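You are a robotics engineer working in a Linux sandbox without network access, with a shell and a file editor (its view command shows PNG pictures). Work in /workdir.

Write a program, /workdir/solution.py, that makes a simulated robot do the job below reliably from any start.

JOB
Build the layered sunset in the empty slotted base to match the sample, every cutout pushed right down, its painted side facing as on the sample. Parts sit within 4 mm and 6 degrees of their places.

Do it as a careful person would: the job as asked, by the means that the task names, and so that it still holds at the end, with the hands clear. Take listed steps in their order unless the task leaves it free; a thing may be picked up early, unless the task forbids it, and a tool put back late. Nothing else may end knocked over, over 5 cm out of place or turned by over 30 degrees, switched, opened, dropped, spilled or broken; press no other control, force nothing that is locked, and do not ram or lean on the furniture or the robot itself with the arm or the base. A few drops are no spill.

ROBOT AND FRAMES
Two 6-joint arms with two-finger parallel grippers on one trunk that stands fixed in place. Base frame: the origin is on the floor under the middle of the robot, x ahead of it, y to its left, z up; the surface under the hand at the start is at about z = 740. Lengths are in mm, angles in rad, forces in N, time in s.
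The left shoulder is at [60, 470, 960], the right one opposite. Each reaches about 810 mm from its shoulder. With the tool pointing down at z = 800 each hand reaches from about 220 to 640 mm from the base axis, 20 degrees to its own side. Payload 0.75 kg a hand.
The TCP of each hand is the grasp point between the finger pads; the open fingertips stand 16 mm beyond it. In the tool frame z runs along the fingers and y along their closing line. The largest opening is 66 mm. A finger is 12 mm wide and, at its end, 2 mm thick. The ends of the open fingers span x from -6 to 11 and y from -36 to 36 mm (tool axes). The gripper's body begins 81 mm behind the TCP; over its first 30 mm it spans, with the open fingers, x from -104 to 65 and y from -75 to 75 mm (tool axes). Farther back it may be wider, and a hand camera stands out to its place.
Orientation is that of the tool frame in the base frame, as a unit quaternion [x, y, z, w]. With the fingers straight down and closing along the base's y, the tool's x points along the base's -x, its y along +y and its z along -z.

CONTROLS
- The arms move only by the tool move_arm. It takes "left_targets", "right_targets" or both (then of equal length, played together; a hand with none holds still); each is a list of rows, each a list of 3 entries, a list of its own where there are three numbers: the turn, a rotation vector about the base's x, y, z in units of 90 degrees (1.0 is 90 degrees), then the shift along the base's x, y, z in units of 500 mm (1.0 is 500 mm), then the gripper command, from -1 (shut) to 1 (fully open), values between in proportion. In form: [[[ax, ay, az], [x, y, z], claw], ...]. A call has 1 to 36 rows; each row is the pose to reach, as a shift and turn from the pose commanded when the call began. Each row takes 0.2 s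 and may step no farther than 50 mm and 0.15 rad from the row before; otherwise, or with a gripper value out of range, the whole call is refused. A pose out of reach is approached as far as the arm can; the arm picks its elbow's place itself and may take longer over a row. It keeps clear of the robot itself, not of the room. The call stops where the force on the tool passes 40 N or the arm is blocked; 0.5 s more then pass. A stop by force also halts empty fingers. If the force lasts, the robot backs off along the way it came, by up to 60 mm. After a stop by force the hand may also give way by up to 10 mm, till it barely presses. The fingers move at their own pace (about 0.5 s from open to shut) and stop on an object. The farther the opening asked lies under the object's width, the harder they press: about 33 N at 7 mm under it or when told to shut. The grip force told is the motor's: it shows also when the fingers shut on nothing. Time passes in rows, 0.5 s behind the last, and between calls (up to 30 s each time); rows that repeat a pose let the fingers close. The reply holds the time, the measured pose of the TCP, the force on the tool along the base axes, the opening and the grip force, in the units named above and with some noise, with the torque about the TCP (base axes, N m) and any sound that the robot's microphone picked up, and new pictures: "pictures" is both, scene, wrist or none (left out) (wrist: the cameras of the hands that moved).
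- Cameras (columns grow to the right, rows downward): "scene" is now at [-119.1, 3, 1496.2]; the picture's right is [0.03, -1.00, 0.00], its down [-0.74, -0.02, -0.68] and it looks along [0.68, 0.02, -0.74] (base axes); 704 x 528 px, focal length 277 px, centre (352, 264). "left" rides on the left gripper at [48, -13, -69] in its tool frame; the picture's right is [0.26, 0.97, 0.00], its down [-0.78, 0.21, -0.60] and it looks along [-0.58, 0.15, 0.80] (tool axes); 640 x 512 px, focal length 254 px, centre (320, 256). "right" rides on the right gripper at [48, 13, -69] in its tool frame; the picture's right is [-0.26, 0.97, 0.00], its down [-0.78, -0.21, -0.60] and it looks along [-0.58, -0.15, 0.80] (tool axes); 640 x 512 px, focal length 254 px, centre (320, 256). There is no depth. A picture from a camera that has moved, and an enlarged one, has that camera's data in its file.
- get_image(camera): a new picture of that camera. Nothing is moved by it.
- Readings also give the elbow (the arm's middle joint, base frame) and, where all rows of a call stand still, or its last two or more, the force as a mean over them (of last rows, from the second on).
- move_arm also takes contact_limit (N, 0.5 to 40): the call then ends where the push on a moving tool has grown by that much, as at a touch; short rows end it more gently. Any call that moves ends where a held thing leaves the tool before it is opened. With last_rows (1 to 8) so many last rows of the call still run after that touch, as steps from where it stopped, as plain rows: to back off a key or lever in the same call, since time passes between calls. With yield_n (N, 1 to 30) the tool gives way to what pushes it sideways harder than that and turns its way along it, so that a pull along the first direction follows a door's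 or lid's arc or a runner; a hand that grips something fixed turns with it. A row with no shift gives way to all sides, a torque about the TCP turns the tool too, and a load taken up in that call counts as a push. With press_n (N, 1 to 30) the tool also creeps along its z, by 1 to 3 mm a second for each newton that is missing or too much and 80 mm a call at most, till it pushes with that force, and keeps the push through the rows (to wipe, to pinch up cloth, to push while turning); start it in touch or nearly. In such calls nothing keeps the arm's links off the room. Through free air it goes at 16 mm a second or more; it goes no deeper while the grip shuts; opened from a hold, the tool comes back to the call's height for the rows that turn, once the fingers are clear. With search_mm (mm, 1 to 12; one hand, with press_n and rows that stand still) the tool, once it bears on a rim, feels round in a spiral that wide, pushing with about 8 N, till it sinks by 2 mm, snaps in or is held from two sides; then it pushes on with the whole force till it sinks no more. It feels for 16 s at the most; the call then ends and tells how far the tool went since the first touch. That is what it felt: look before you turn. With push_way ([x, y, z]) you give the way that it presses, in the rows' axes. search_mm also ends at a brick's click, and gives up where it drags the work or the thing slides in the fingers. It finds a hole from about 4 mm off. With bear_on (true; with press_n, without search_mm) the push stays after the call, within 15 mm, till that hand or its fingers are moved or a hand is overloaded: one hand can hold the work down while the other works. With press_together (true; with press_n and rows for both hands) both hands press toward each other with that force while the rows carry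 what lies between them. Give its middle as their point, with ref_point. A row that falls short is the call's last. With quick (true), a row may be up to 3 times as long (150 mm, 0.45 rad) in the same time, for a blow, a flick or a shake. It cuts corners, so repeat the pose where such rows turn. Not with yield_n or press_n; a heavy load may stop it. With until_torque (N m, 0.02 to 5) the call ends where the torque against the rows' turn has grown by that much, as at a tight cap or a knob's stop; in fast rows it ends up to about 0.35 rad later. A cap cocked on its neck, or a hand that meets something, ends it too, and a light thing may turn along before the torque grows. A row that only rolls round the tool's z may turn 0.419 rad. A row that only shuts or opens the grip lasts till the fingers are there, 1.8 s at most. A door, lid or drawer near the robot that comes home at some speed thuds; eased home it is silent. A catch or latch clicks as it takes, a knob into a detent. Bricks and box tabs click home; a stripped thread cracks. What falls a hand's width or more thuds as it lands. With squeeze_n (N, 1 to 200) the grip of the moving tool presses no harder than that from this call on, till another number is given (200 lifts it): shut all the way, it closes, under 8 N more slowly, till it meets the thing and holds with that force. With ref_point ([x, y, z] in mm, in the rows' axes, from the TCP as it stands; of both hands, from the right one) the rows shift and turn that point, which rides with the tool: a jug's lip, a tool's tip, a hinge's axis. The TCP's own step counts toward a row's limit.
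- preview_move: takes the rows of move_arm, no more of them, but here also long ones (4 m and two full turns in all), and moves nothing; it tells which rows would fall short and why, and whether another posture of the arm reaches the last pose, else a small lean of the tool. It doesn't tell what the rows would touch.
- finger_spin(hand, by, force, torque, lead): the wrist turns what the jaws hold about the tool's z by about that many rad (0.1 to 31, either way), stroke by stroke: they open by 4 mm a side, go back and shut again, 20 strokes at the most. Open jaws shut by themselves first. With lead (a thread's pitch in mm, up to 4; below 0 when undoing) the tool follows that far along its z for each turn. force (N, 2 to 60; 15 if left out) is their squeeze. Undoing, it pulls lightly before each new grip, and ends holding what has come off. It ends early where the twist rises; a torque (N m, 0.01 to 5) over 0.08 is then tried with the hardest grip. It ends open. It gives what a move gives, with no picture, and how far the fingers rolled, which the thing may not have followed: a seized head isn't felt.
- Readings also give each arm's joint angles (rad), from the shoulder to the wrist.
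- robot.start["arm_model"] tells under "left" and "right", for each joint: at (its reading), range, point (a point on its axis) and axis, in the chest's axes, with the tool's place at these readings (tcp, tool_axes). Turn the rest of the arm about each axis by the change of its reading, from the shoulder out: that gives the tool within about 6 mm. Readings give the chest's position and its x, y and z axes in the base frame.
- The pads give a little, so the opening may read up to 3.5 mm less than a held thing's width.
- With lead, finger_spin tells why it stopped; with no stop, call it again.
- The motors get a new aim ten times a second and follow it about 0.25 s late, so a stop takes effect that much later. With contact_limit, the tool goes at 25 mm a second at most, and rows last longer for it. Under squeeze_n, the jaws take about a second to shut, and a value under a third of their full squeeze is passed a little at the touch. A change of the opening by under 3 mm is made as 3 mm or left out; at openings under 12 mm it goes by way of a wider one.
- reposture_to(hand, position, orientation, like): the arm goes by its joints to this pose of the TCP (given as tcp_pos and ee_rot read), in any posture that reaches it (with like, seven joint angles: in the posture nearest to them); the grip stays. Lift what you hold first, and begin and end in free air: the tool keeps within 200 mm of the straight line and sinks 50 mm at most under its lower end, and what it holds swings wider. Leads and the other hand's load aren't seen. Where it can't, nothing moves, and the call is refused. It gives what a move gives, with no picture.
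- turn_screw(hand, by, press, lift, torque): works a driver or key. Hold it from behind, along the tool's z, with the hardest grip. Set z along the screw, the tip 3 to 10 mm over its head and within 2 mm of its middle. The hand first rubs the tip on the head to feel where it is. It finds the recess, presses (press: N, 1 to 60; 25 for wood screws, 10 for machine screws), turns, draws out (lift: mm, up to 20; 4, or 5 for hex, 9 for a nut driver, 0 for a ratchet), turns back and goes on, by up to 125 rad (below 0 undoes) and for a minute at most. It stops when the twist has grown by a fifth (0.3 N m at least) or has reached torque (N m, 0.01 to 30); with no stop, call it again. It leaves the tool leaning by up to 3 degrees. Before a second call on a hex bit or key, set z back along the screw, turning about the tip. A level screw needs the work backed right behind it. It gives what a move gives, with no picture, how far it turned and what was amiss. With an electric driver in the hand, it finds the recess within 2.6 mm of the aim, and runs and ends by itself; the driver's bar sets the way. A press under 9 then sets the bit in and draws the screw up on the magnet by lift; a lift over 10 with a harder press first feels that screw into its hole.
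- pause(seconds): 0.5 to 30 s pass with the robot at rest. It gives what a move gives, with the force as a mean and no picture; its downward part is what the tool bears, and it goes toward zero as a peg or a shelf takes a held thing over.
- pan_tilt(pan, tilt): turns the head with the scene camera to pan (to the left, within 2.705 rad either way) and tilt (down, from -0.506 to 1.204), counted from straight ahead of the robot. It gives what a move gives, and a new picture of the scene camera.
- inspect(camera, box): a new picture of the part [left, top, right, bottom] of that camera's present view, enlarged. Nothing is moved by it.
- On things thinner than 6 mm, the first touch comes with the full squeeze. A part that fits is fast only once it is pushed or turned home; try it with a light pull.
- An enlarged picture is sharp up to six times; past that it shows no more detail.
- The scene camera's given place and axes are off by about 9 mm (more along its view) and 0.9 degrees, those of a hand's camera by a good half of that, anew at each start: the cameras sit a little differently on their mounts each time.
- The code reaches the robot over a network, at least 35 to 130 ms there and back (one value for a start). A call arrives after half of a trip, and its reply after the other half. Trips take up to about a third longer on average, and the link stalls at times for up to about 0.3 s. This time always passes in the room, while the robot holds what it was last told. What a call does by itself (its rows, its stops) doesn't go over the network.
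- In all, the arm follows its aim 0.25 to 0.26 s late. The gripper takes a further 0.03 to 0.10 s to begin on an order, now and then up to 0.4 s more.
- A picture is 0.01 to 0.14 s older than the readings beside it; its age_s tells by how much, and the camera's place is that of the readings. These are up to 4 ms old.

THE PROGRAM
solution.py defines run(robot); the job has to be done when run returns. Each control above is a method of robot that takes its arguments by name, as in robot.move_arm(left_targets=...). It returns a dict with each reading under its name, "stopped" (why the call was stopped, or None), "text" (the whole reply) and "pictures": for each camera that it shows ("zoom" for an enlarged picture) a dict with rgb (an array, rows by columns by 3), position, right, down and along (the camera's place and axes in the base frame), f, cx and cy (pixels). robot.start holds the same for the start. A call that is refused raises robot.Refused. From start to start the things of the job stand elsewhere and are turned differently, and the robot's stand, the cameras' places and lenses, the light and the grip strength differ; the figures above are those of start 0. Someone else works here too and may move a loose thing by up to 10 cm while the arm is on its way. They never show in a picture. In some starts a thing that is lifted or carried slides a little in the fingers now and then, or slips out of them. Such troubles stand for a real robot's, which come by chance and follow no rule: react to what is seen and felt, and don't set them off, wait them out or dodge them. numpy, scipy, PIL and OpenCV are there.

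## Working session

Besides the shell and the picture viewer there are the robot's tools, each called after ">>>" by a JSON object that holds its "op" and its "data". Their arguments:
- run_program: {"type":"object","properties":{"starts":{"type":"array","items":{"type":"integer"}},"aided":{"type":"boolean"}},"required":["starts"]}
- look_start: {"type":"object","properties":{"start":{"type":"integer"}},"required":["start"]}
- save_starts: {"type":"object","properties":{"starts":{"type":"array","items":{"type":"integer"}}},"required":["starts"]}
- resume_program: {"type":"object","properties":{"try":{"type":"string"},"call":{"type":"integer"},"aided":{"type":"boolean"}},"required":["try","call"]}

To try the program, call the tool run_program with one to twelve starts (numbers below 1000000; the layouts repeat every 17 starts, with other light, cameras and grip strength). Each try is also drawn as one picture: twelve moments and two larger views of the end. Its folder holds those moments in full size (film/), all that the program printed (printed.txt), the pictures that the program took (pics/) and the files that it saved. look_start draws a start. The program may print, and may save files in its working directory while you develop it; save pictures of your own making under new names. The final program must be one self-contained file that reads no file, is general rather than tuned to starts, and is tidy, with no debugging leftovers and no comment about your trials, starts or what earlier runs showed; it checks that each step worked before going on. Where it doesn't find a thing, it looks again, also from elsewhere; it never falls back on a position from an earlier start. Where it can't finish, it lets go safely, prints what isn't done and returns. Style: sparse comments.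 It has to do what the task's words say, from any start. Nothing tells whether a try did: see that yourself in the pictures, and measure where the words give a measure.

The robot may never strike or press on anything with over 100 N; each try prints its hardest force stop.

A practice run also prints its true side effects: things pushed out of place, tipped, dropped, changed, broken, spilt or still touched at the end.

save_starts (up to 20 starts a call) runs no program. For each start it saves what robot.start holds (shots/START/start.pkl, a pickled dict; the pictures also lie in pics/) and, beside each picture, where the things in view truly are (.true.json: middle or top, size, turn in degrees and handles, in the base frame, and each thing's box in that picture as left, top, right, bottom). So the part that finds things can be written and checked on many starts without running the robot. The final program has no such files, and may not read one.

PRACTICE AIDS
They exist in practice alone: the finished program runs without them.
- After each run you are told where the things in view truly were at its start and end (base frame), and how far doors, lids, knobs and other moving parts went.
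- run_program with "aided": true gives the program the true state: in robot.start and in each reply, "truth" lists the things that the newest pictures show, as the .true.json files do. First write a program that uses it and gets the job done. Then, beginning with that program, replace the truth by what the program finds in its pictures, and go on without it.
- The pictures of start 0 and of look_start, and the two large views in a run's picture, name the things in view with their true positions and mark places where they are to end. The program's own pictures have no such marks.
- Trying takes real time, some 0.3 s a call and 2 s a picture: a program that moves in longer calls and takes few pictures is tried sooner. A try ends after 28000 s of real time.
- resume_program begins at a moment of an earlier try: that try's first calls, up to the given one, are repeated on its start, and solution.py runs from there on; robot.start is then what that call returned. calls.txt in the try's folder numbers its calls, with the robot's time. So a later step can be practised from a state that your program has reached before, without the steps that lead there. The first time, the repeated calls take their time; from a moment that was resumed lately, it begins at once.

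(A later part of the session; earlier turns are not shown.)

```bash
cd /workdir/dev && cat src/a_geom.py src/b_things.py src/c_vision.py
```

```text
"""Builds the layered sunset: finds the base and the drying blocks by their shapes, draws the base
within reach of both arms, and sets each cutout into its slot under the eye of the hand camera.

Every thing has its x along its length, y from its painted front to its back, and z up. The origin
is the middle of a board's top, or of the shoulder on which a cutout stands. Lengths are in mm.
"""
import itertools

import cv2
import numpy as np
from scipy.spatial.transform import Rotation

DEG = np.pi / 180
X, Y, UP = np.eye(3)
SAME = np.eye(4)


def rot(v):
    return Rotation.from_rotvec(v).as_matrix()


def turn_of(R):
    return Rotation.from_matrix(R).as_rotvec()


def pose(R=None, t=(0, 0, 0)):
    T = np.eye(4)
    if R is not None:
        T[:3, :3] = R
    T[:3, 3] = t
    return T


def shift(x, y, z):
    return pose(t=(x, y, z))


def about(axis, angle):
    i, j = (axis + 1) % 3, (axis + 2) % 3
    T = np.tile(SAME, np.shape(angle) + (1, 1))
    T[..., i, i] = T[..., j, j] = np.cos(angle)
    T[..., j, i], T[..., i, j] = np.sin(angle), -np.sin(angle)
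    return T


def flat(spot, z=0.0):
    """Pose(s) on a level, from x, y and yaw."""
    spot = np.asarray(spot, float)
    T = about(2, spot[..., 2])
    T[..., :2, 3], T[..., 2, 3] = spot[..., :2], z
    return T


def yaw_of(T):
    return np.arctan2(T[1, 0], T[0, 0])


def wrap(a):
    return (a + np.pi) % (2 * np.pi) - np.pi


def inv(T):
    return pose(T[:3, :3].T, -T[:3, :3].T @ T[:3, 3])


def place(T, points):
    return np.asarray(points, float) @ np.swapaxes(T[..., :3, :3], -1, -2) + (
        T[..., None, :3, 3] if T.ndim > 2 else T[:3, 3])


def twist(v):
    """Pose(s) from a shift and a rotation vector."""
    v = np.asarray(v, float)
    T = np.zeros(v.shape[:-1] + (4, 4))
    T[..., :3, :3], T[..., :3, 3], T[..., 3, 3] = rot(v[..., 3:]), v[..., :3], 1
    return T


def untwist(T):
    return np.r_[T[:3, 3], turn_of(T[:3, :3])]


def norm(v):
    return np.linalg.norm(v, axis=-1)


def span(half, step):
    n = int(half / step)
    return np.arange(-n, n + 1) * step


def grid(*axes):
    return np.stack(np.meshgrid(*axes, indexing="ij"), -1).reshape(-1, len(axes)).astype(float)
# ---------------------------------------------------------------- the things

TABLE_Z = 740.0
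THICK, TAB_DEPTH, TAPER = 6.0, 14.0, 2.5


class Shape:
    """A solid in a box, with points along its edges and points of known colour."""

    def __init__(self, low, high):
        self.low, self.high = np.array(low, float), np.array(high, float)
        self.edges = np.zeros((0, 15))
        self.colours = []

    def edge(self, a, b, face1, face2, dark=(0, 0, 0)):
        a, b = np.array(a, float), np.array(b, float)
        n = max(1, round(norm(b - a) / 0.8))
        points = a + (b - a) * ((np.arange(n) + 0.5) / n)[:, None]
        rest = np.tile(np.r_[(b - a) / n, face1, face2, dark], (n, 1))
        self.edges = np.r_[self.edges, np.c_[points, rest]]

    def solid(self, points, grow):
        return np.ones(points.shape[:-1], bool)

    def gap(self, points):
        beyond = np.maximum(self.low - points, points - self.high)
        return norm(beyond.clip(0)) + beyond.max(-1).clip(None, 0)

    def skin(self, step):
        """Points on the box's sides and on its face towards z."""
        points = grid(*(np.linspace(a, b, 2 + int((b - a) / step)) for a, b in zip(self.low, self.high)))
        return points[(points == self.high).any(1) | (points == self.low)[:, :2].any(1)]

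    def hides(self, eye, points, grow):
        ray = points - eye
        ray = np.where(abs(ray) < 1e-9, 1e-9, ray)
        a, b = (self.low - grow - eye) / ray, (self.high + grow - eye) / ray
        near, far = np.minimum(a, b).max(1).clip(0), np.maximum(a, b).min(1).clip(None, 1)
        hit = near < far
        t = near[hit, None] + (far - near)[hit, None] * np.linspace(0, 1, 32)
        hit[hit] = self.solid(eye + ray[hit, None] * t[..., None], grow).any(1)
        return hit


class Board(Shape):
    def __init__(self, length, width, height, colour, slots=()):
        x, y = length / 2, width / 2
        super().__init__((-x, -y, -height), (x, y, 0))
        self.top, self.slots = TABLE_Z + height, slots
        for a, b, side in self.sides(0, 0, x, y):
            self.edge(a, b, UP, side)
        for x0, y0, half_x, half_y in slots:
            for a, b, side in self.sides(x0, y0, half_x, half_y):
                self.edge(a, b, UP, UP, -side)
        self.colours = [(*p, 0, colour) for p in grid(np.linspace(8 - x, x - 8, 9), np.linspace(8 - y, y - 8, 5))]

    @staticmethod
    def sides(x0, y0, x, y):
        c = [(x0 - x, y0 - y, 0), (x0 + x, y0 - y, 0), (x0 + x, y0 + y, 0), (x0 - x, y0 + y, 0)]
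        return zip(c, c[1:] + c[:1], (-Y, X, Y, -X))


class Cutout(Shape):
    """body: the outline above the shoulder, from right to left; tabs: (middle, length) of each."""
    CELL = 0.2

    def __init__(self, body, tabs, colours, grips, lines=()):
        self.body, self.tabs, self.grips = np.array(body, float), tabs, grips
        ring = [(x, z, THICK / 2) for x, z in body]
        for x, length in tabs:
            for s in (-1, 1):
                ring += [(x + s * length / 2, 0, THICK / 2), (x + s * length / 2, TAPER - TAB_DEPTH, THICK / 2),
                         (x + s * (length / 2 - 1.5), -TAB_DEPTH, 1.8)][::-s]
        ring = np.array(ring)
        self.outline = ring[:, :2]
        (x0, z0), (x1, z1) = self.outline.min(0), self.outline.max(0)
        super().__init__((x0, -THICK / 2, z0), (x1, THICK / 2, z1))
        way = np.roll(self.outline, -1, 0) - self.outline
        out = np.c_[way[:, 1], 0 * way[:, 0], -way[:, 0]] / norm(way)[:, None]
        for (xa, za, ya), (xb, zb, yb), side, before in zip(ring, np.roll(ring, -1, 0), out, np.roll(out, 1, 0)):
            for s in (-1, 1):
                self.edge((xa, s * ya, za), (xb, s * yb, zb), s * Y, side)
            if side @ before < np.cos(25 * DEG):
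                self.edge((xa, -ya, za), (xa, ya, za), side, before)
        for line in lines:
            for (xa, za), (xb, zb) in zip(line, line[1:]):
                self.edge((xa, -THICK / 2, za), (xb, -THICK / 2, zb), -Y, -Y)
        self.colours = [(x, -THICK / 2, z, colour) for colour, points in colours.items() for x, z in points]
        self.corner = np.array([x0, z0]) - 5
        mask = np.zeros((int((z1 - z0 + 10) / self.CELL), int((x1 - x0 + 10) / self.CELL)), np.uint8)
        cv2.fillPoly(mask, [np.round((self.outline - self.corner) / self.CELL * 16).astype(np.int32)], 1, shift=4)
        self.outside = self.CELL * (cv2.distanceTransform(1 - mask, cv2.DIST_L2, 5)
                                    - cv2.distanceTransform(mask, cv2.DIST_L2, 5))

    def distance(self, x, z):
        rows, cols = self.outside.shape
        return self.outside[np.round((z - self.corner[1]) / self.CELL).astype(int).clip(0, rows - 1),
                            np.round((x - self.corner[0]) / self.CELL).astype(int).clip(0, cols - 1)]

    def solid(self, points, grow):
        return self.distance(points[..., 0], points[..., 2]) < 2 * grow

    def gap(self, points):
        within = points.clip(self.low - 4, self.high + 4)
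        inplane = self.distance(within[..., 0], within[..., 2])
        inplane = np.hypot(inplane.clip(0), norm((points - within)[..., ::2]))
        return np.hypot(inplane, (abs(points[..., 1]) - THICK / 2).clip(0))

    def skin(self, step):
        points = self.edges[:, :3]
        return points[::int(step / 0.8)]


def arc(x, z, a, b, start, end, n):
    return [(x + a * np.cos(t), z + b * np.sin(t)) for t in np.linspace(start, end, n + 1) * DEG]


def mirrored(half):
    return half + [(-x, z) for x, z in half[::-1] if abs(x) > 1e-6]


def on_stem(head):
    stem = [(12, 0), (12, 6), (4, 6)]
    return stem + head + [(-x, z) for x, z in stem[::-1]]


CUTOUTS = {
    "wave": Cutout(
        mirrored([(68, 0)] + arc(51, 11, 17, 10, 0, 165, 11) + [(34, 11)] + arc(17, 11, 17, 10, 15, 165, 10) + [(0, 11)]),
        [(-38, 20), (38, 20)], {"blue": [(x, 8) for x in (-55, -35, -15, 15, 35, 55)]}, [(-17, 8), (17, 8), (-48, 8), (48, 8)]),
    "hill": Cutout(
        arc(0, 0, 54, 40, 0, 180, 22), [(-26, 20), (26, 20)],
        {"green": [(-35, 10), (-15, 20), (0, 8), (15, 20), (35, 10)]}, [(0, 24), (-20, 20), (20, 20)]),
    "short pine": Cutout(
        mirrored([(10.5, 0), (10.5, 5), (4, 5), (4, 7.8), (17, 7.8), (7.4, 19.8), (13.3, 19.8), (5.7, 31.7), (9.35, 31.7),
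                  (0, 52)]),
        [(0, 10)], {"green": [(0, 14), (0, 26)]}, [(0, 22), (0, 32)]),
    "tall pine": Cutout(
        mirrored([(13.5, 0), (13.5, 5), (4, 5), (4, 11.4), (22, 11.4), (9.6, 28.9), (17.2, 28.9), (7.4, 46.4),
                  (12.1, 46.4), (0, 76)]),
        [(0, 14)], {"green": [(0, 18), (0, 34), (0, 50)]}, [(0, 36), (0, 50)]),
    "sailboat": Cutout(
        [(16, 0), (16, 16), (17, 16), (25, 27), (1.8, 27), (1.8, 30), (23, 30), (1.8, 69), (1.8, 70), (-1.8, 70),
         (-1.8, 62), (-20, 30), (-1.8, 30), (-1.8, 27), (-25, 27), (-17, 16), (-16, 16), (-16, 0)],
        [(0, 18)], {"blue": [(-8, 8), (8, 8)]}, [(0, 36), (1, 47)]),
    "lighthouse": Cutout(
        mirrored(arc(0, 0, 22, 13, 0, 57.4, 5) + [(8, 62), (6, 62), (6, 70), (11, 70), (0, 81)]), [(0, 22)],
        {"red": [(0, 16), (0, 40)]}, [(0, 52)]),
    "mountain": Cutout(
        [(118, 0), (118, 22), (115, 22), (72, 64), (46, 38), (30, 52), (6, 30), (-22, 56), (-41, 38.5), (-70, 70),
         (-115, 22), (-118, 22), (-118, 0)], [(-50, 24), (50, 24)],
        {"purple": [(x, z) for x in (-100, -70, -45, -20, 30, 50, 72, 100) for z in (10, 26)]}, [(-22, 36), (30, 34), (-66, 44), (68, 40)]),
    "sun": Cutout(
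        on_stem([(4, 49.5)] + arc(0, 76, 27, 27, -75, 255, 22) + [(-4, 49.5)]), [(0, 16)],
        {"yellow": [(0, 76), (-14, 76), (14, 76), (0, 62), (0, 90)]}, [(0, 80)]),
    "cloud": Cutout(
        on_stem(arc(0, 84, 26, 8, -81, 49, 9) + arc(8, 89, 9, 9, 25, 131, 5) + arc(-8, 91, 11, 11, 45, 165, 6)
                + arc(0, 84, 26, 8, 136.5, 261, 9)), [(0, 12)], {"red": [(0, 40)]}, [(0, 81)]),
    "sky": Cutout(
        arc(0, 0, 120, 150, 0, 180, 22), [(-80, 28), (80, 28)],
        {"purple": arc(0, 0, 113, 141, 10, 170, 6), "red": arc(0, 0, 97, 121, 10, 170, 6),
         "orange": arc(0, 0, 76, 97, 10, 170, 6), "yellow": arc(0, 0, 40, 55, 20, 160, 4)},
        [(0, 125), (-40, 115), (40, 115)], [arc(0, 0, a, b, 0, 180, 22) for a, b in ((106, 132), (88, 110), (62, 84))]),
}
# Where the cutouts stand in the sample, low ones first, and on each of the two drying blocks.
DESIGN = [("wave", 52, -56), ("hill", -66, -28), ("short pine", -46, -56), ("mountain", 0, 0), ("sailboat", 26, -28),
          ("tall pine", -98, -56), ("lighthouse", 92, -28), ("sun", 0, 28), ("cloud", -68, 28), ("cloud", 68, 28),
          ("sky", 0, 56)]
RACKS = [[("sky", 0, 55), ("lighthouse", -95, 0), ("cloud", -10, 0), ("tall pine", 85, 0), ("hill", -55, -55),
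          ("short pine", 80, -55)],
         [("mountain", 0, 55), ("sun", -90, 0), ("sailboat", 0, 0), ("cloud", 90, 0), ("wave", 0, -55)]]


def slots_for(layout, play_x, play_y):
    return [(x + middle, y, length / 2 + play_x, THICK / 2 + play_y)
            for kind, x, y in layout for middle, length in CUTOUTS[kind].tabs]


BASE = Board(260, 146, 24, "wood", slots_for(DESIGN, 0.5, 0.28))
BLOCKS = [Board(260, 150, 20, "grey", slots_for(rack, 1.0, 0.7)) for rack in RACKS]
PLINTH = Board(280, 160, 70, "black")
PLINTH.colours = [(x, -80, z, "black") for x in (-125, -105, 105, 125) for z in (-20, -50)]
PLATE = Shape((-300, -700, 700), (173, 700, 819))
TABLE = Shape((0, -900, 600), (1200, 900, TABLE_Z))
# ---------------------------------------------------------------- seeing

GAMMA = 1.8


def sample(image, uv):
    return cv2.remap(image, uv[..., 0].astype(np.float32), uv[..., 1].astype(np.float32), cv2.INTER_LINEAR,
                     borderMode=cv2.BORDER_REPLICATE)


def tone(light):
    """Edges are weighed in this scale, but placed in that of the light itself, which is what a lens blurs."""
    value = light ** (1 / GAMMA)
    return (np.log(value + 0.3) + value) / 2


def uncovered(eye, points, items, own):
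    """Which points no item hides; the first so many items are those that the points lie on."""
    keep = np.ones(len(points), bool)
    for k, (shape, T) in enumerate(items):
        back = inv(T)
        keep[keep] = ~shape.hides(place(back, eye), place(back, points[keep]), -0.15 if k < own else 1.0)
    return keep


class Fit:
    def __init__(self, T, share=0.0, count=0, info=None, score=0.0):
        self.T, self.share, self.count, self.info, self.score = T, share, count, info, score


class View:
    """A picture. Poses in its methods lead from a model, a list of (shape, pose), to the camera."""

    def __init__(self, picture):
        self.rgb = picture["rgb"].astype(np.float32)
        self.f = float(picture["f"])
        self.centre = np.array([picture["cx"], picture["cy"]], float) - 0.5
        axes = np.array([picture["right"], picture["down"], picture["along"]], float).T
        self.camera = pose(Rotation.from_matrix(axes).as_matrix(), picture["position"])
        self.size = np.array(self.rgb.shape[1::-1])
        self.free = np.ones(self.rgb.shape[:2], np.uint8)
        self.light = cv2.GaussianBlur((self.rgb / (self.rgb.mean() + 5)) ** GAMMA, (0, 0), 0.7)
        self.maps = {}

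    def pixel(self, points):
        return points[..., :2] / points[..., 2:].clip(5) * self.f + self.centre

    def open_at(self, uv, border=3):
        inside = ((uv > border) & (uv < self.size - 1 - border)).all(-1)
        u, v = np.moveaxis(np.where(inside[..., None], uv + 0.5, 0).astype(int), -1, 0)
        return inside & (self.free[v, u] > 0)

    def edges(self, model, T, others=(), step=4.0, border=3):
        """The model's edge points that this view should show, their normals in it, and their darker side."""
        eye = inv(T)[:3, 3]
        e = np.concatenate([(s.edges.reshape(-1, 5, 3) @ M[:3, :3].T) + np.outer([1, 0, 0, 0, 0], M[:3, 3])
                            for s, M in model])
        sight = eye - e[:, 0]
        e = e[((e[:, 2] * sight).sum(1) > 0) | ((e[:, 3] * sight).sum(1) > 0)]
        seen = place(T, e[:, 0])
        uv = self.pixel(seen)
        way = self.pixel(place(T, e[:, 0] + e[:, 1])) - uv
        length = norm(way) * (self.open_at(uv, border) if border > 0 else 1) * (seen[:, 2] > 15)
        keep = np.diff(np.floor(np.cumsum(length) / step), prepend=0) > 0
        keep[keep] = uncovered(eye, e[keep, 0], list(model) + list(others), len(model))
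        e, uv, way = e[keep], uv[keep], way[keep]
        normal = np.c_[-way[:, 1], way[:, 0]] / norm(way)[:, None]
        side = ((self.pixel(place(T, e[:, 0] + e[:, 4])) - uv) * normal).sum(1)
        return e[:, 0], normal, np.sign(side.round(6))

    def find_edges(self, uv, normal, dark, reach):
        """Offset of the best edge near each point along its normal, and whether there is one."""
        s = np.arange(-reach - 1.5, reach + 1.6, 0.5)
        line = uv[:, None] + normal[:, None] * s[:, None]
        beside = np.c_[normal[:, 1], -normal[:, 0]][:, None]
        light = sum(sample(self.light, line + beside * k) for k in (-1.2, 0, 1.2)) / 3
        slope, contrast = (p[:, 2:] - p[:, :-2] for p in (light, tone(light)))
        size = norm(slope) * (slope.sum(2) * dark[:, None] <= 0) * self.open_at(line[:, 1:-1], 1)
        a, b, c, contrast = size[:, :-2], size[:, 1:-1], size[:, 2:], norm(contrast[:, 1:-1])
        peak = (b >= a) & (b > c) & (contrast > 0.02) & (a > 0) & (c > 0)
        at = s[2:-2] + 0.25 * (a - c) / np.minimum(a - 2 * b + c, -1e-9) * peak
        worth = peak * contrast / (contrast + 0.1) * np.exp(-0.7 * (at / reach) ** 2)
        best = np.arange(len(uv)), worth.argmax(1)
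        return at[best], worth[best] > 0, contrast[best] / (contrast[best] + 0.06)

    def refine(self, model, T, prior, info, others=(), reaches=(5, 3, 2, 1.5), step=4.0):
        """Lays the model's edges on the picture's. info is the certainty of the prior, in the model's axes."""
        fit = Fit(T)
        for reach in reaches:
            points, normal, dark = self.edges(model, T, others, step)
            if len(points) < 8:
                return Fit(T)
            uv = self.pixel(place(T, points))
            offset, found, strength = self.find_edges(uv, normal, dark, reach)
            goal = uv + normal * offset[:, None]
            for scale in (0.6, 0.45, 0.33, 0.33):
                seen = place(T, points)
                miss = ((goal - self.pixel(seen)) * normal).sum(1)
                pull = np.c_[normal, -(normal * seen[:, :2]).sum(1) / seen[:, 2]] * self.f / seen[:, 2:] @ T[:3, :3]
                J = np.c_[pull, np.cross(points, pull)]
                weight = found * strength / (1 + (miss / (scale * reach)) ** 2) ** 2 / max(1.0, reach / 1.5) ** 2
                own = J.T @ (J * weight[:, None])
                T = T @ twist(np.linalg.solve(own + info, J.T @ (weight * miss) + info @ untwist(inv(T) @ prior)))
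            close = found & (abs(miss) < 0.8)
            fit = Fit(T, close.mean(), close.sum(), own, (found * strength * np.exp(-(miss / 0.7) ** 2)).mean())
        return fit

    def edge_maps(self, blur):
        """For eight directions, how near each pixel is to an edge with that normal."""
        if blur not in self.maps:
            smooth = cv2.GaussianBlur(tone(self.light), (0, 0), 0.8)
            gx, gy = (cv2.Sobel(smooth, -1, dx, 1 - dx, scale=0.125) for dx in (1, 0))
            xx, xy, yy = (gx * gx).sum(2), (gx * gy).sum(2), (gy * gy).sum(2)
            size, angle = np.sqrt(xx + yy), np.arctan2(2 * xy, xx - yy)
            size = (size - 0.012).clip(0)
            size *= self.free / (size + 0.04)
            disc = cv2.getStructuringElement(cv2.MORPH_ELLIPSE, (2 * blur - 1,) * 2)
            maps = np.array([cv2.GaussianBlur(cv2.dilate(size * np.cos(angle - k * np.pi / 4).clip(0) ** 2, disc),
                                              (0, 0), 0.7 * blur) for k in range(8)], np.float32)
            maps = (maps - 0.5 * maps.mean(0)) * self.free + 0.12 * (1 - self.free)
            self.maps[blur] = np.pad(maps.astype(np.float32), ((0, 0), (1, 1), (1, 1)), constant_values=0.12)
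        return self.maps[blur]

    def rate(self, maps, layer, points, poses):
        """Mean of the padded maps over the points, for each pose."""
        rows, cols = maps.shape[1:]
        K = np.array([[self.f, 0, self.centre[0] + 1.5], [0, self.f, self.centre[1] + 1.5], [0, 0, 1]])
        P, points = (K @ poses[:, :3]).astype(np.float32), np.c_[points, np.ones(len(points))].T.astype(np.float32)
        scores = []
        for k in range(0, len(P), 1000):
            u, v, w = np.moveaxis(P[k:k + 1000] @ points, 1, 0)
            w = w.clip(5)
            cell = (v / w).clip(0, rows - 1).astype(np.int32) * cols + (u / w).clip(0, cols - 1).astype(np.int32)
            scores.append(maps.ravel()[cell + layer * rows * cols].mean(1))
        return np.concatenate(scores)

    def scores(self, model, prior, moves, others=(), blur=3):
        """How well the model's edges match after each of the moves (rows for twist), and where that puts them."""
        points, normal, _ = self.edges(model, prior, others, 3.0)
        if len(points) < 8:
            return np.zeros(len(moves)), np.zeros((len(moves), 1, 2))
        some = slice(None, None, 1 + len(points) // 260)
        layer = np.round(np.arctan2(normal[:, 1], normal[:, 0]) * 8 / np.pi).astype(int) % 8
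        poses = prior @ twist(moves)
        return (self.rate(self.edge_maps(blur), layer[some], points[some], poses),
                self.pixel(place(poses, points[::1 + len(points) // 8])))

    def search(self, model, prior, info, moves, others=(), blur=3, tries=4):
        """The best fit from among the prior and the prior after each of the moves."""
        scores, marks = self.scores(model, prior, moves, others, blur)
        starts = [prior]
        for _ in range(tries):
            best = scores.argmax()
            starts.append(prior @ twist(moves[best]))
            scores[norm(marks - marks[best]).max(1) < 2.5 * blur] = -1
        reaches = (2.2 * blur, 1.5 * blur, 3, 2, 1.5)
        best = max((self.refine(model, T, prior, info, others, reaches, 6.0) for T in starts), key=lambda f: f.score)
        return self.refine(model, best.T, prior, info, others, (2, 1.5))


def certainty(*sigmas):
    return np.diag(np.array(sigmas, float) ** -2)


def stand(layout):
    return [(CUTOUTS[kind], shift(x, y, 0)) for kind, x, y in layout]
```

```bash
cd /workdir/dev && cat src/d_fingers.py src/e_joints.py src/f_belief.py src/g_arm.py
```

```text
# ---------------------------------------------------------------- the fingers
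# The tip frame has the tool's axes and lies midway between the ends of the fingers.

TIP = shift(4.6, 0, 16)


def finger_corners(back, opening, side):
    """Corners of a finger's section so far behind its end: near and far from the camera, inner and outer."""
    near, far = 5 + 0.201 * back, -4.97 - 0.36 * back
    inner, outer = opening / 2 + 0.12 + 0.1 * back, opening / 2 + 2.02 + 0.438 * back
    return np.array([(x, side * y, -back) for x in (near, far) for y in (inner, outer)])


def finger_model(opening):
    shape = Shape((0, 0, 900), (1, 1, 901))
    for side in (-1, 1):
        end, start, middle, root = (finger_corners(back, opening, side) for back in (0, 1, 30, 50))
        shape.edge(start[1], middle[1], -UP, -UP, (-1, -0.2 * side, 0))
        shape.edge(start[2], root[2], -UP, -UP, (0.3, side, 0))
        shape.edge(end[0] - 1.5 * X, end[2] + 1.5 * X, -UP, -UP, (0, side, -0.3))
    return [(shape, SAME)]


def mask_fingers(view, tip, opening):
    """Marks what the fingers hide; tip leads from the tip frame to the camera."""
    for side in (-1, 1):
        blade = np.concatenate([finger_corners(back, opening, side) for back in range(0, 100, 3)])
        bulge = np.concatenate([finger_corners(back, opening, side) + (back - 45) * 0.27 * X
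                                for back in range(45, 100, 3)])
        for points in (blade, bulge):
            seen = place(tip, points)
            hull = cv2.convexHull(view.pixel(seen[seen[:, 2] > 5]).round().astype(np.int32))
            cv2.fillConvexPoly(view.free, hull, 0)
    view.free = cv2.erode(view.free, np.ones((3, 3), np.uint8), iterations=round(view.f / 127))


def locate_fingers(shots, nominal):
    """Where the tip frame lies before the camera, from (view, opening) pairs; and how well it fits."""
    info = certainty(5, 5, 7, 0.01, 0.01, 0.01)
    moves = np.c_[grid(span(13, 1), span(13, 1), span(24, 1.5)) @ nominal[:3, :3], np.zeros((27 * 27 * 33, 3))]
    models = [finger_model(opening) for _, opening in shots]
    scores = sum(view.scores(model, nominal, moves, blur=2)[0] for (view, _), model in zip(shots, models))
    best = Fit(nominal)
    for _ in range(4):
        move = moves[scores.argmax()]
        scores[norm(moves - move) < 4] = -9
        T = nominal @ twist(move)
        for reach in (4, 3, 2, 1.5, 1.5):
            fits = [view.refine(model, T, T, 3 * info, reaches=(reach,), step=3.0) for (view, _), model in zip(shots, models)]
            good = [f for f in fits if f.count]
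            pull = sum((f.info + 3 * info) @ untwist(inv(T) @ f.T) for f in good) + info @ untwist(inv(T) @ nominal)
            T = T @ twist(np.linalg.solve(sum(f.info for f in good) + info, pull))
        fit = Fit(T, np.mean([f.share for f in fits]), score=sum(f.score for f in fits))
        best = max(best, fit, key=lambda f: f.score)
    return best


def finger_skin(opening):
    points = np.concatenate([finger_corners(back, opening, side) for back in range(0, 97, 6) for side in (-1, 1)])
    points[:, 1] = points[:, 1].clip(-opening / 2 - 29, opening / 2 + 29)
    points[:, 0] = points[:, 0].clip(-35) + (points[:, 0] > 0) * (-points[:, 2] - 45).clip(0, 35) * 0.27
    return np.r_[points, (points[1::4] + points[3::4]) / 2]


def body_boxes(side):
    """The gripper behind the fingers; side is 1 for the left hand and -1 for the right."""
    camera = sorted((0, -28 * side))
    return [Shape((-42, -76, -128), (33, 76, -96)), Shape((-110, -25, -166), (-45, 25, -113)),
            Shape((35, camera[0], -121), (63, camera[1], -82)), Shape((-40, -35, -240), (30, 35, -130))]


def clearance(points, poses, items, enough=25.0):
    """For each item and each of the poses, the least distance from the points to it."""
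    least = np.full((len(items), len(poses)), enough)
    middle = (points.min(0) + points.max(0)) / 2
    radius, points = norm(points - middle).max(), points.astype(np.float32)
    for k, (shape, T) in enumerate(items):
        local = (inv(T) @ poses).astype(np.float32)
        near = shape.gap(place(local, [middle])[:, 0]) < radius + enough
        x, y, z = np.moveaxis(local[near, :3, :3] @ points.T + local[near, :3, 3:], 1, 0)
        low, high = shape.low - enough, shape.high + enough
        close = (z < high[2]) & (y > low[1]) & (y < high[1]) & (x > low[0]) & (x < high[0])
        if close.any():
            gaps = np.full(close.shape, enough)
            gaps[close] = shape.gap(np.c_[x[close], y[close], z[close]])
            least[k, near] = gaps.min(1).clip(None, enough)
    return least
# ---------------------------------------------------------------- an arm's joints
# Waist, shoulder, elbow, forearm roll, wrist, roll. Poses are counted from the shoulder.

UPPER_ARM, BEND, FOREARM, HAND = np.hypot(300, 60), np.arctan2(60, 300), 300.0, 200.0
AXES = (2, 1, 1, 2, 1, 2)
LINKS = np.array([(0, 0, 0), (60, 0, 300), (0, 0, FOREARM), (0, 0, 0), (0, 0, 0), (0, 0, HAND)], float)
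LOWEST, HIGHEST = np.array([-2.9, -1.7, 0.42, -2.9, 0.2, -2.9]), np.array([2.9, 1.15, 2.67, 2.9, 2.12, 2.9])


def frames(q):
    """The frame at the far end of each link; the last is the tool's."""
    chain = [np.eye(4)]
    for k in range(6):
        chain.append(chain[-1] @ about(AXES[k], q[..., k]) @ shift(*LINKS[k]))
    return chain[1:]


def jacobian(q, point):
    chain = frames(q)
    axes = np.array([T[:3, axis] for T, axis in zip(chain, AXES)])
    pivots = np.array([place(T, -link) for T, link in zip(chain, LINKS)])
    return np.c_[np.cross(axes, point - pivots), axes].T


def joints_for(T):
    """Joint angles for tool poses; out of reach, the elbow is straight and so out of its range."""
    x, y, z = np.moveaxis(T[..., :3, 3] - HAND * T[..., :3, 2], -1, 0)
    far = np.sqrt(x * x + y * y + z * z)
    fold = np.arccos(np.clip((far ** 2 - UPPER_ARM ** 2 - FOREARM ** 2) / (2 * UPPER_ARM * FOREARM), -1, 1))
    lift = np.arctan2(FOREARM * np.sin(fold), UPPER_ARM + FOREARM * np.cos(fold))
    waist, shoulder, elbow = np.arctan2(y, x), np.arctan2(np.hypot(x, y), z) - lift - BEND, fold + BEND
    W = about(1, -shoulder - elbow) @ about(2, -waist) @ T
    return np.stack([waist, shoulder, elbow, np.arctan2(W[..., 1, 2], W[..., 0, 2]), np.arccos(W[..., 2, 2].clip(-1, 1)),
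                     np.arctan2(W[..., 2, 1], -W[..., 2, 0])], -1)


def in_range(q):
    return ((q > LOWEST) & (q < HIGHEST)).all(-1)
# ---------------------------------------------------------------- what is known


class Belief:
    """A Kalman filter over named groups of unknowns. A "where" is a function that makes a pose of them."""

    def __init__(self):
        self.mean, self.cov, self.index = np.zeros(0), np.zeros((0, 0)), {}

    def __getitem__(self, name):
        return self.mean[self.index[name]]

    def set(self, name, value, sigmas):
        if name not in self.index:
            self.index[name] = len(self.mean) + np.arange(len(sigmas))
            self.mean, self.cov = np.pad(self.mean, (0, len(sigmas))), np.pad(self.cov, (0, len(sigmas)))
        i = self.index[name]
        self.cov[i] = self.cov[:, i] = 0
        self.mean[i], self.cov[i, i] = value, np.square(sigmas)

    def loosen(self, name, sigmas, keep=1.0):
        i = self.index[name]
        self.mean[i] *= keep
        self.cov[i] *= keep
        self.cov[:, i] *= keep
        self.cov[i, i] += np.square(sigmas)

    def learn(self, slope, value, sigmas):
        """Takes in a measurement that is linear in the unknowns."""
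        gain = self.cov @ slope.T @ np.linalg.inv(slope @ self.cov @ slope.T + np.diag(np.square(sigmas)))
        self.mean = self.mean + gain @ (value - slope @ self.mean)
        self.cov = self.cov - gain @ slope @ self.cov
        self.cov = (self.cov + self.cov.T) / 2

    def predict(self, where):
        """The pose, its slope by the unknowns, and its covariance."""
        T, nudged = where(), []
        for i, value in enumerate(self.mean.copy()):
            self.mean[i] += 1e-4
            nudged.append(where())
            self.mean[i] = value
        change = inv(T) @ np.array(nudged)
        slope = np.c_[change[:, :3, 3], turn_of(change[:, :3, :3])].T / 1e-4
        return T, slope, slope @ self.cov @ slope.T + np.diag([0.1] * 3 + [0.0005] * 3) ** 2

    def match(self, view, where, model, others=()):
        """Seeks the model in the view, as far round its expected place as that is in doubt."""
        T, _, cov = self.predict(where)
        moves = np.random.default_rng(0).normal(size=(30000, 6)) @ np.linalg.cholesky(2 * cov).T
        points = view.edges(model, T, others, 12.0)[0]
        if len(points) < 4:
            return Fit(T)
        doubt = np.median(view.pixel(place(T @ twist(moves[:40]), points)).std(0).max(1))
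        count, blur = int(np.clip(12 * doubt ** 3, 300, len(moves))), 2 + (doubt > 8) + (doubt > 14)
        return view.search(model, T, np.linalg.inv(2 * cov), moves[:count], others, blur, 1 + count // 5000)

    def absorb(self, where, fit):
        before = self.mean.copy()
        for _ in range(2):
            T, slope, cov = self.predict(where)
            gain = self.cov @ slope.T @ np.linalg.inv(cov)
            self.mean = before + gain @ (untwist(inv(T) @ fit.T) + slope @ (self.mean - before))
        after = np.linalg.inv(np.linalg.inv(cov) + fit.info * min(1, 100 / fit.count))
        self.cov = self.cov - gain @ (cov - after) @ gain.T
        self.cov = (self.cov + self.cov.T) / 2


class Trouble(Exception):
    """A step did not go as planned."""


class Stand:
    """A board on the table, with what stands in it."""

    def __init__(self, name, board, belief, fixed=()):
        self.name, self.board, self.belief, self.fixed = name, board, belief, list(fixed)
        self.pieces = []

    def found(self):
        return self.name in self.belief.index

    def spot(self):
        return self.belief[self.name]

    def pose(self):
        return flat(self.spot(), self.board.top)

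    def model(self, without=()):
        return [(self.board, SAME)] + self.fixed + [(p.shape, p.at) for p in self.pieces if p not in without]

    def items(self, without=()):
        return moved(self.pose(), self.model(without)) if self.found() else []


class Piece:
    """A cutout; at is its pose on its stand, or in the tip frame of the hand that has it."""

    def __init__(self, kind, stand, at):
        self.kind, self.shape, self.stand = kind, CUTOUTS[kind], None
        self.home, self.slot, self.taken, self.failed = (stand, at), None, None, []
        self.put(stand, at)

    def put(self, stand, at):
        if self.stand:
            self.stand.pieces.remove(self)
        self.stand, self.at = stand, at
        if stand:
            stand.pieces.append(self)

    def pose(self):
        return self.stand.pose() @ self.at


class Slot:
    def __init__(self, kind, at):
        self.kind, self.shape, self.at, self.piece = kind, CUTOUTS[kind], at, None


def moved(T, model):
    return [(shape, T @ M) for shape, M in model]
# ---------------------------------------------------------------- moving an arm

SLACK = np.array([4.5, 14, 5, 2.5, 4.5, 7]) / 1000  # how far each joint trails its command, by friction
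SCATTER = np.array([2.5, 4, 5, 5, 6, 6]) / 1000  # how much its resting place varies
STIFFNESS = np.array([150, 265, 227, 30, 37, 20]) * 1000.0  # N mm per rad
SLOP = np.array([0.6, 0.6, 0.6, 0.003, 0.003, 0.003])


class Arm:
    """Poses given to it and told by it are those of the tip frame, with the arm's errors as far as they are known."""

    def __init__(self, robot, name, belief):
        start = robot.start
        self.robot, self.name, self.belief = robot, name, belief
        self.side = 1 if name == "left" else -1
        self.root = pose(np.transpose(start["chest axes"]), start["chest position"]) @ shift(
            *start["arm_model"][name]["point"][1])
        belief.set((name, "root"), 0, [3] * 3 + [0.005] * 3)
        belief.set((name, "joints"), 0, [0.02, 0.015, 0.015, 0.05, 0.03, 0.03])
        belief.set((name, "tool"), 0, [1.5] * 3 + [0.005] * 3)
        belief.set((name, "slop"), 0, SLOP)
        self.mount = None
        self.read(start)
        self.command, self.lean, self.claw = self.tool, np.zeros(6), 1.0
        self.mount = inv(self.tool) @ View(start["pictures"][name]).camera
        self.fingers = inv(self.mount) @ TIP  # from the tip frame to the camera
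        self.boxes = body_boxes(self.side)
        self.body = np.concatenate([box.skin(step) for box, step in zip(self.boxes, (9, 9, 9, 20))])
        self.held, self.calibrated = None, False
        self.lead = Belief()  # by how much the joints' commands have to lead them
        self.lead.set("origin", 0, [5] * 3 + [0.015] * 3)
        self.lead.set("sag", 0, [0.02] * 6)
        self.lead.set("slack", SLACK, 0.3 * SLACK)
        self.lead.set("steady", 0, [0.005] * 6)
        self.lead.set("passing", 0, [0.004] * 6)

    def read(self, reply):
        self.reply, self.view = reply, None
        self.tool = pose(Rotation.from_quat(reply[self.name + "_ee_rot"]).as_matrix(), reply[self.name + "_tcp_pos"])
        self.opening = reply[self.name + "_gripper_width"]
        if self.mount is not None and self.name in (reply.get("pictures") or ()):
            self.view = View(reply["pictures"][self.name])
            self.tool[:3, :3] = self.view.camera[:3, :3] @ self.mount[:3, :3].T  # told with more digits
            mask_fingers(self.view, self.fingers, self.opening)
        self.q = joints_for(inv(self.root) @ self.tool)

    def errors(self):
        root, joints, tool, slop = (self.belief[self.name, part] for part in ("root", "joints", "tool", "slop"))
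        return self.root @ twist(root), joints, TIP @ twist(tool + slop)

    def tip(self, q=None):
        root, joints, tool = self.errors()
        return root @ frames((self.q if q is None else q) + joints)[-1] @ tool

    def joints(self, tips):
        root, joints, tool = self.errors()
        return joints_for(inv(root) @ tips @ inv(tool)) - joints

    def camera(self):
        return self.tip() @ inv(self.fingers)

    def stretch(self, tips):
        """Distance of the wrist from the shoulder."""
        return norm(tips[..., :3, 3] - (HAND + TIP[2, 3]) * tips[..., :3, 2] - self.root[:3, 3])

    def sweep(self, a, b, step):
        """Joint angles from a to b, so that no part of the hand goes much farther than step at once."""
        A, B = frames(a)[-1], frames(b)[-1]
        way = max(norm(B[:3, 3] - A[:3, 3]), 330 * abs(b - a).max(), 330 * norm(turn_of(A[:3, :3].T @ B[:3, :3])))
        return np.linspace(a, b, 2 + int(way / step))[1:]

    def line(self, goal, step, start=None):
        start = self.tip() if start is None else start
        way = untwist(inv(start) @ goal)
        count = 1 + int(max(norm(way[:3]), 150 * norm(way[3:])) / step)
        return self.joints(start @ twist(way * np.linspace(0, 1, count + 1)[1:, None]))

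    def lead_slope(self, q):
        T = frames(q)[-1]
        J = jacobian(q, T[:3, 3])
        origin = np.linalg.inv(J)
        origin[:, 3:] = origin[:, 3:] @ T[:3, :3]
        return np.c_[origin, np.diag(J[2] / 400), np.diag(self.lean), np.eye(6), np.eye(6)]

    def aims(self, path, forces):
        """The joint commands that lead through the path while the tip pushes with the forces."""
        q, aims = self.q, []
        for goal, force in zip(path, np.broadcast_to(forces, (len(path), 3))):
            going = abs(goal - q) > 0.0012
            self.lean, q = going * np.sign(goal - q), np.where(going, goal, q)
            bend = jacobian(q, (frames(q)[-1] @ TIP)[:3, 3])[:3].T @ force / STIFFNESS
            aims.append(q + self.lead_slope(q) @ self.lead.mean + bend)
        return np.array(aims + aims[-1:])

    def age(self, start):
        """What was learnt of the small errors at the start posture holds less at this one."""
        keep = np.exp(-abs(self.q - start).max() / 0.25)
        fresh = np.sqrt(max(1 - keep ** 2, 0.1))
        self.belief.loosen((self.name, "slop"), SLOP * fresh, keep)
        self.lead.loosen("passing", [0.004 * fresh] * 6, keep)

    def set_opening(self, opening):
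        if opening is not None:
            self.claw = float(np.clip(opening / 33 - 1, -1, 1))

    def follow(self, path, opening=None, look=False, force=None):
        """Goes through the joint angles; a force is given where the tip may touch something."""
        self.set_opening(opening)
        aims = self.aims(path, 0 if force is None else force)
        send({self: self.root @ frames(aims)[-1]}, look)
        if force is None and abs(self.q - path[-1]).max() < 0.05:
            self.lead.learn(self.lead_slope(self.q), aims[-1] - self.q, SCATTER + SLACK * (self.lean == 0))

    def go(self, goal, step=15, **options):
        self.follow(self.line(goal, step), **options)

    def stay(self, opening=None, look=False, rows=1):
        self.set_opening(opening)
        send({self: [self.command] * rows}, look)

    def items(self, tip=None):
        fingers = Shape((-35, -self.opening / 2 - 29, -96), (20, self.opening / 2 + 29, -40))
        return [(box, self.tip() if tip is None else tip) for box in self.boxes + [fingers]]

    def skin(self, opening):
        held = [place(self.held.at, self.held.shape.skin(8))] if self.held else []
        return np.concatenate([self.body, finger_skin(opening)] + held)

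    def room(self, q, skin, items):
        """Clearance of hand and forearm from each item at each row of joint angles; nil if those are out of range."""
        forearm = self.root @ frames(q)[2]
        least = clearance(np.outer(np.arange(0, -300, -25), UP), forearm, items, 55.0) - 30
        return np.minimum(least, clearance(skin, self.tip(q), items)) * in_range(q)


def send(orders, look):
    """Takes each of the arms through its list of tool poses, all at once."""
    arms = list(orders)
    poses = [[arm.command for arm in arms]]
    for aims in zip(*orders.values()):
        last = poses[-1]
        ways = np.array([untwist(inv(a) @ b) for a, b in zip(last, aims)])
        count = 1 + int(max(norm(ways[:, :3]).max() / 48, norm(ways[:, 3:]).max() / 0.145))
        poses += [last @ twist(ways * k / count) for k in range(1, count + 1)]
    for k in range(1, len(poses), 36):
        batch = np.swapaxes(poses[k:k + 36], 0, 1)
        targets = {arm.name + "_targets": [[(turn_of(T[:3, :3] @ arm.command[:3, :3].T) * 2 / np.pi).tolist(),
                                            ((T[:3, 3] - arm.command[:3, 3]) / 500).tolist(), arm.claw] for T in rows]
                   for arm, rows in zip(arms, batch)}
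        reply = arms[0].robot.move_arm(**targets, pictures="wrist" if look and k + 36 >= len(poses) else "none")
        for arm, rows in zip(arms, batch):
            start = arm.q
            arm.read(reply)
            arm.age(start)
            arm.command = rows[-1]
            if reply["stopped"]:
                arm.command, arm.lean = arm.tool, np.zeros(6)
                arm.lead.set("origin", 0, [5] * 3 + [0.015] * 3)
        if reply["stopped"]:
            raise Trouble(f"a move was stopped: {reply['stopped']}")
```

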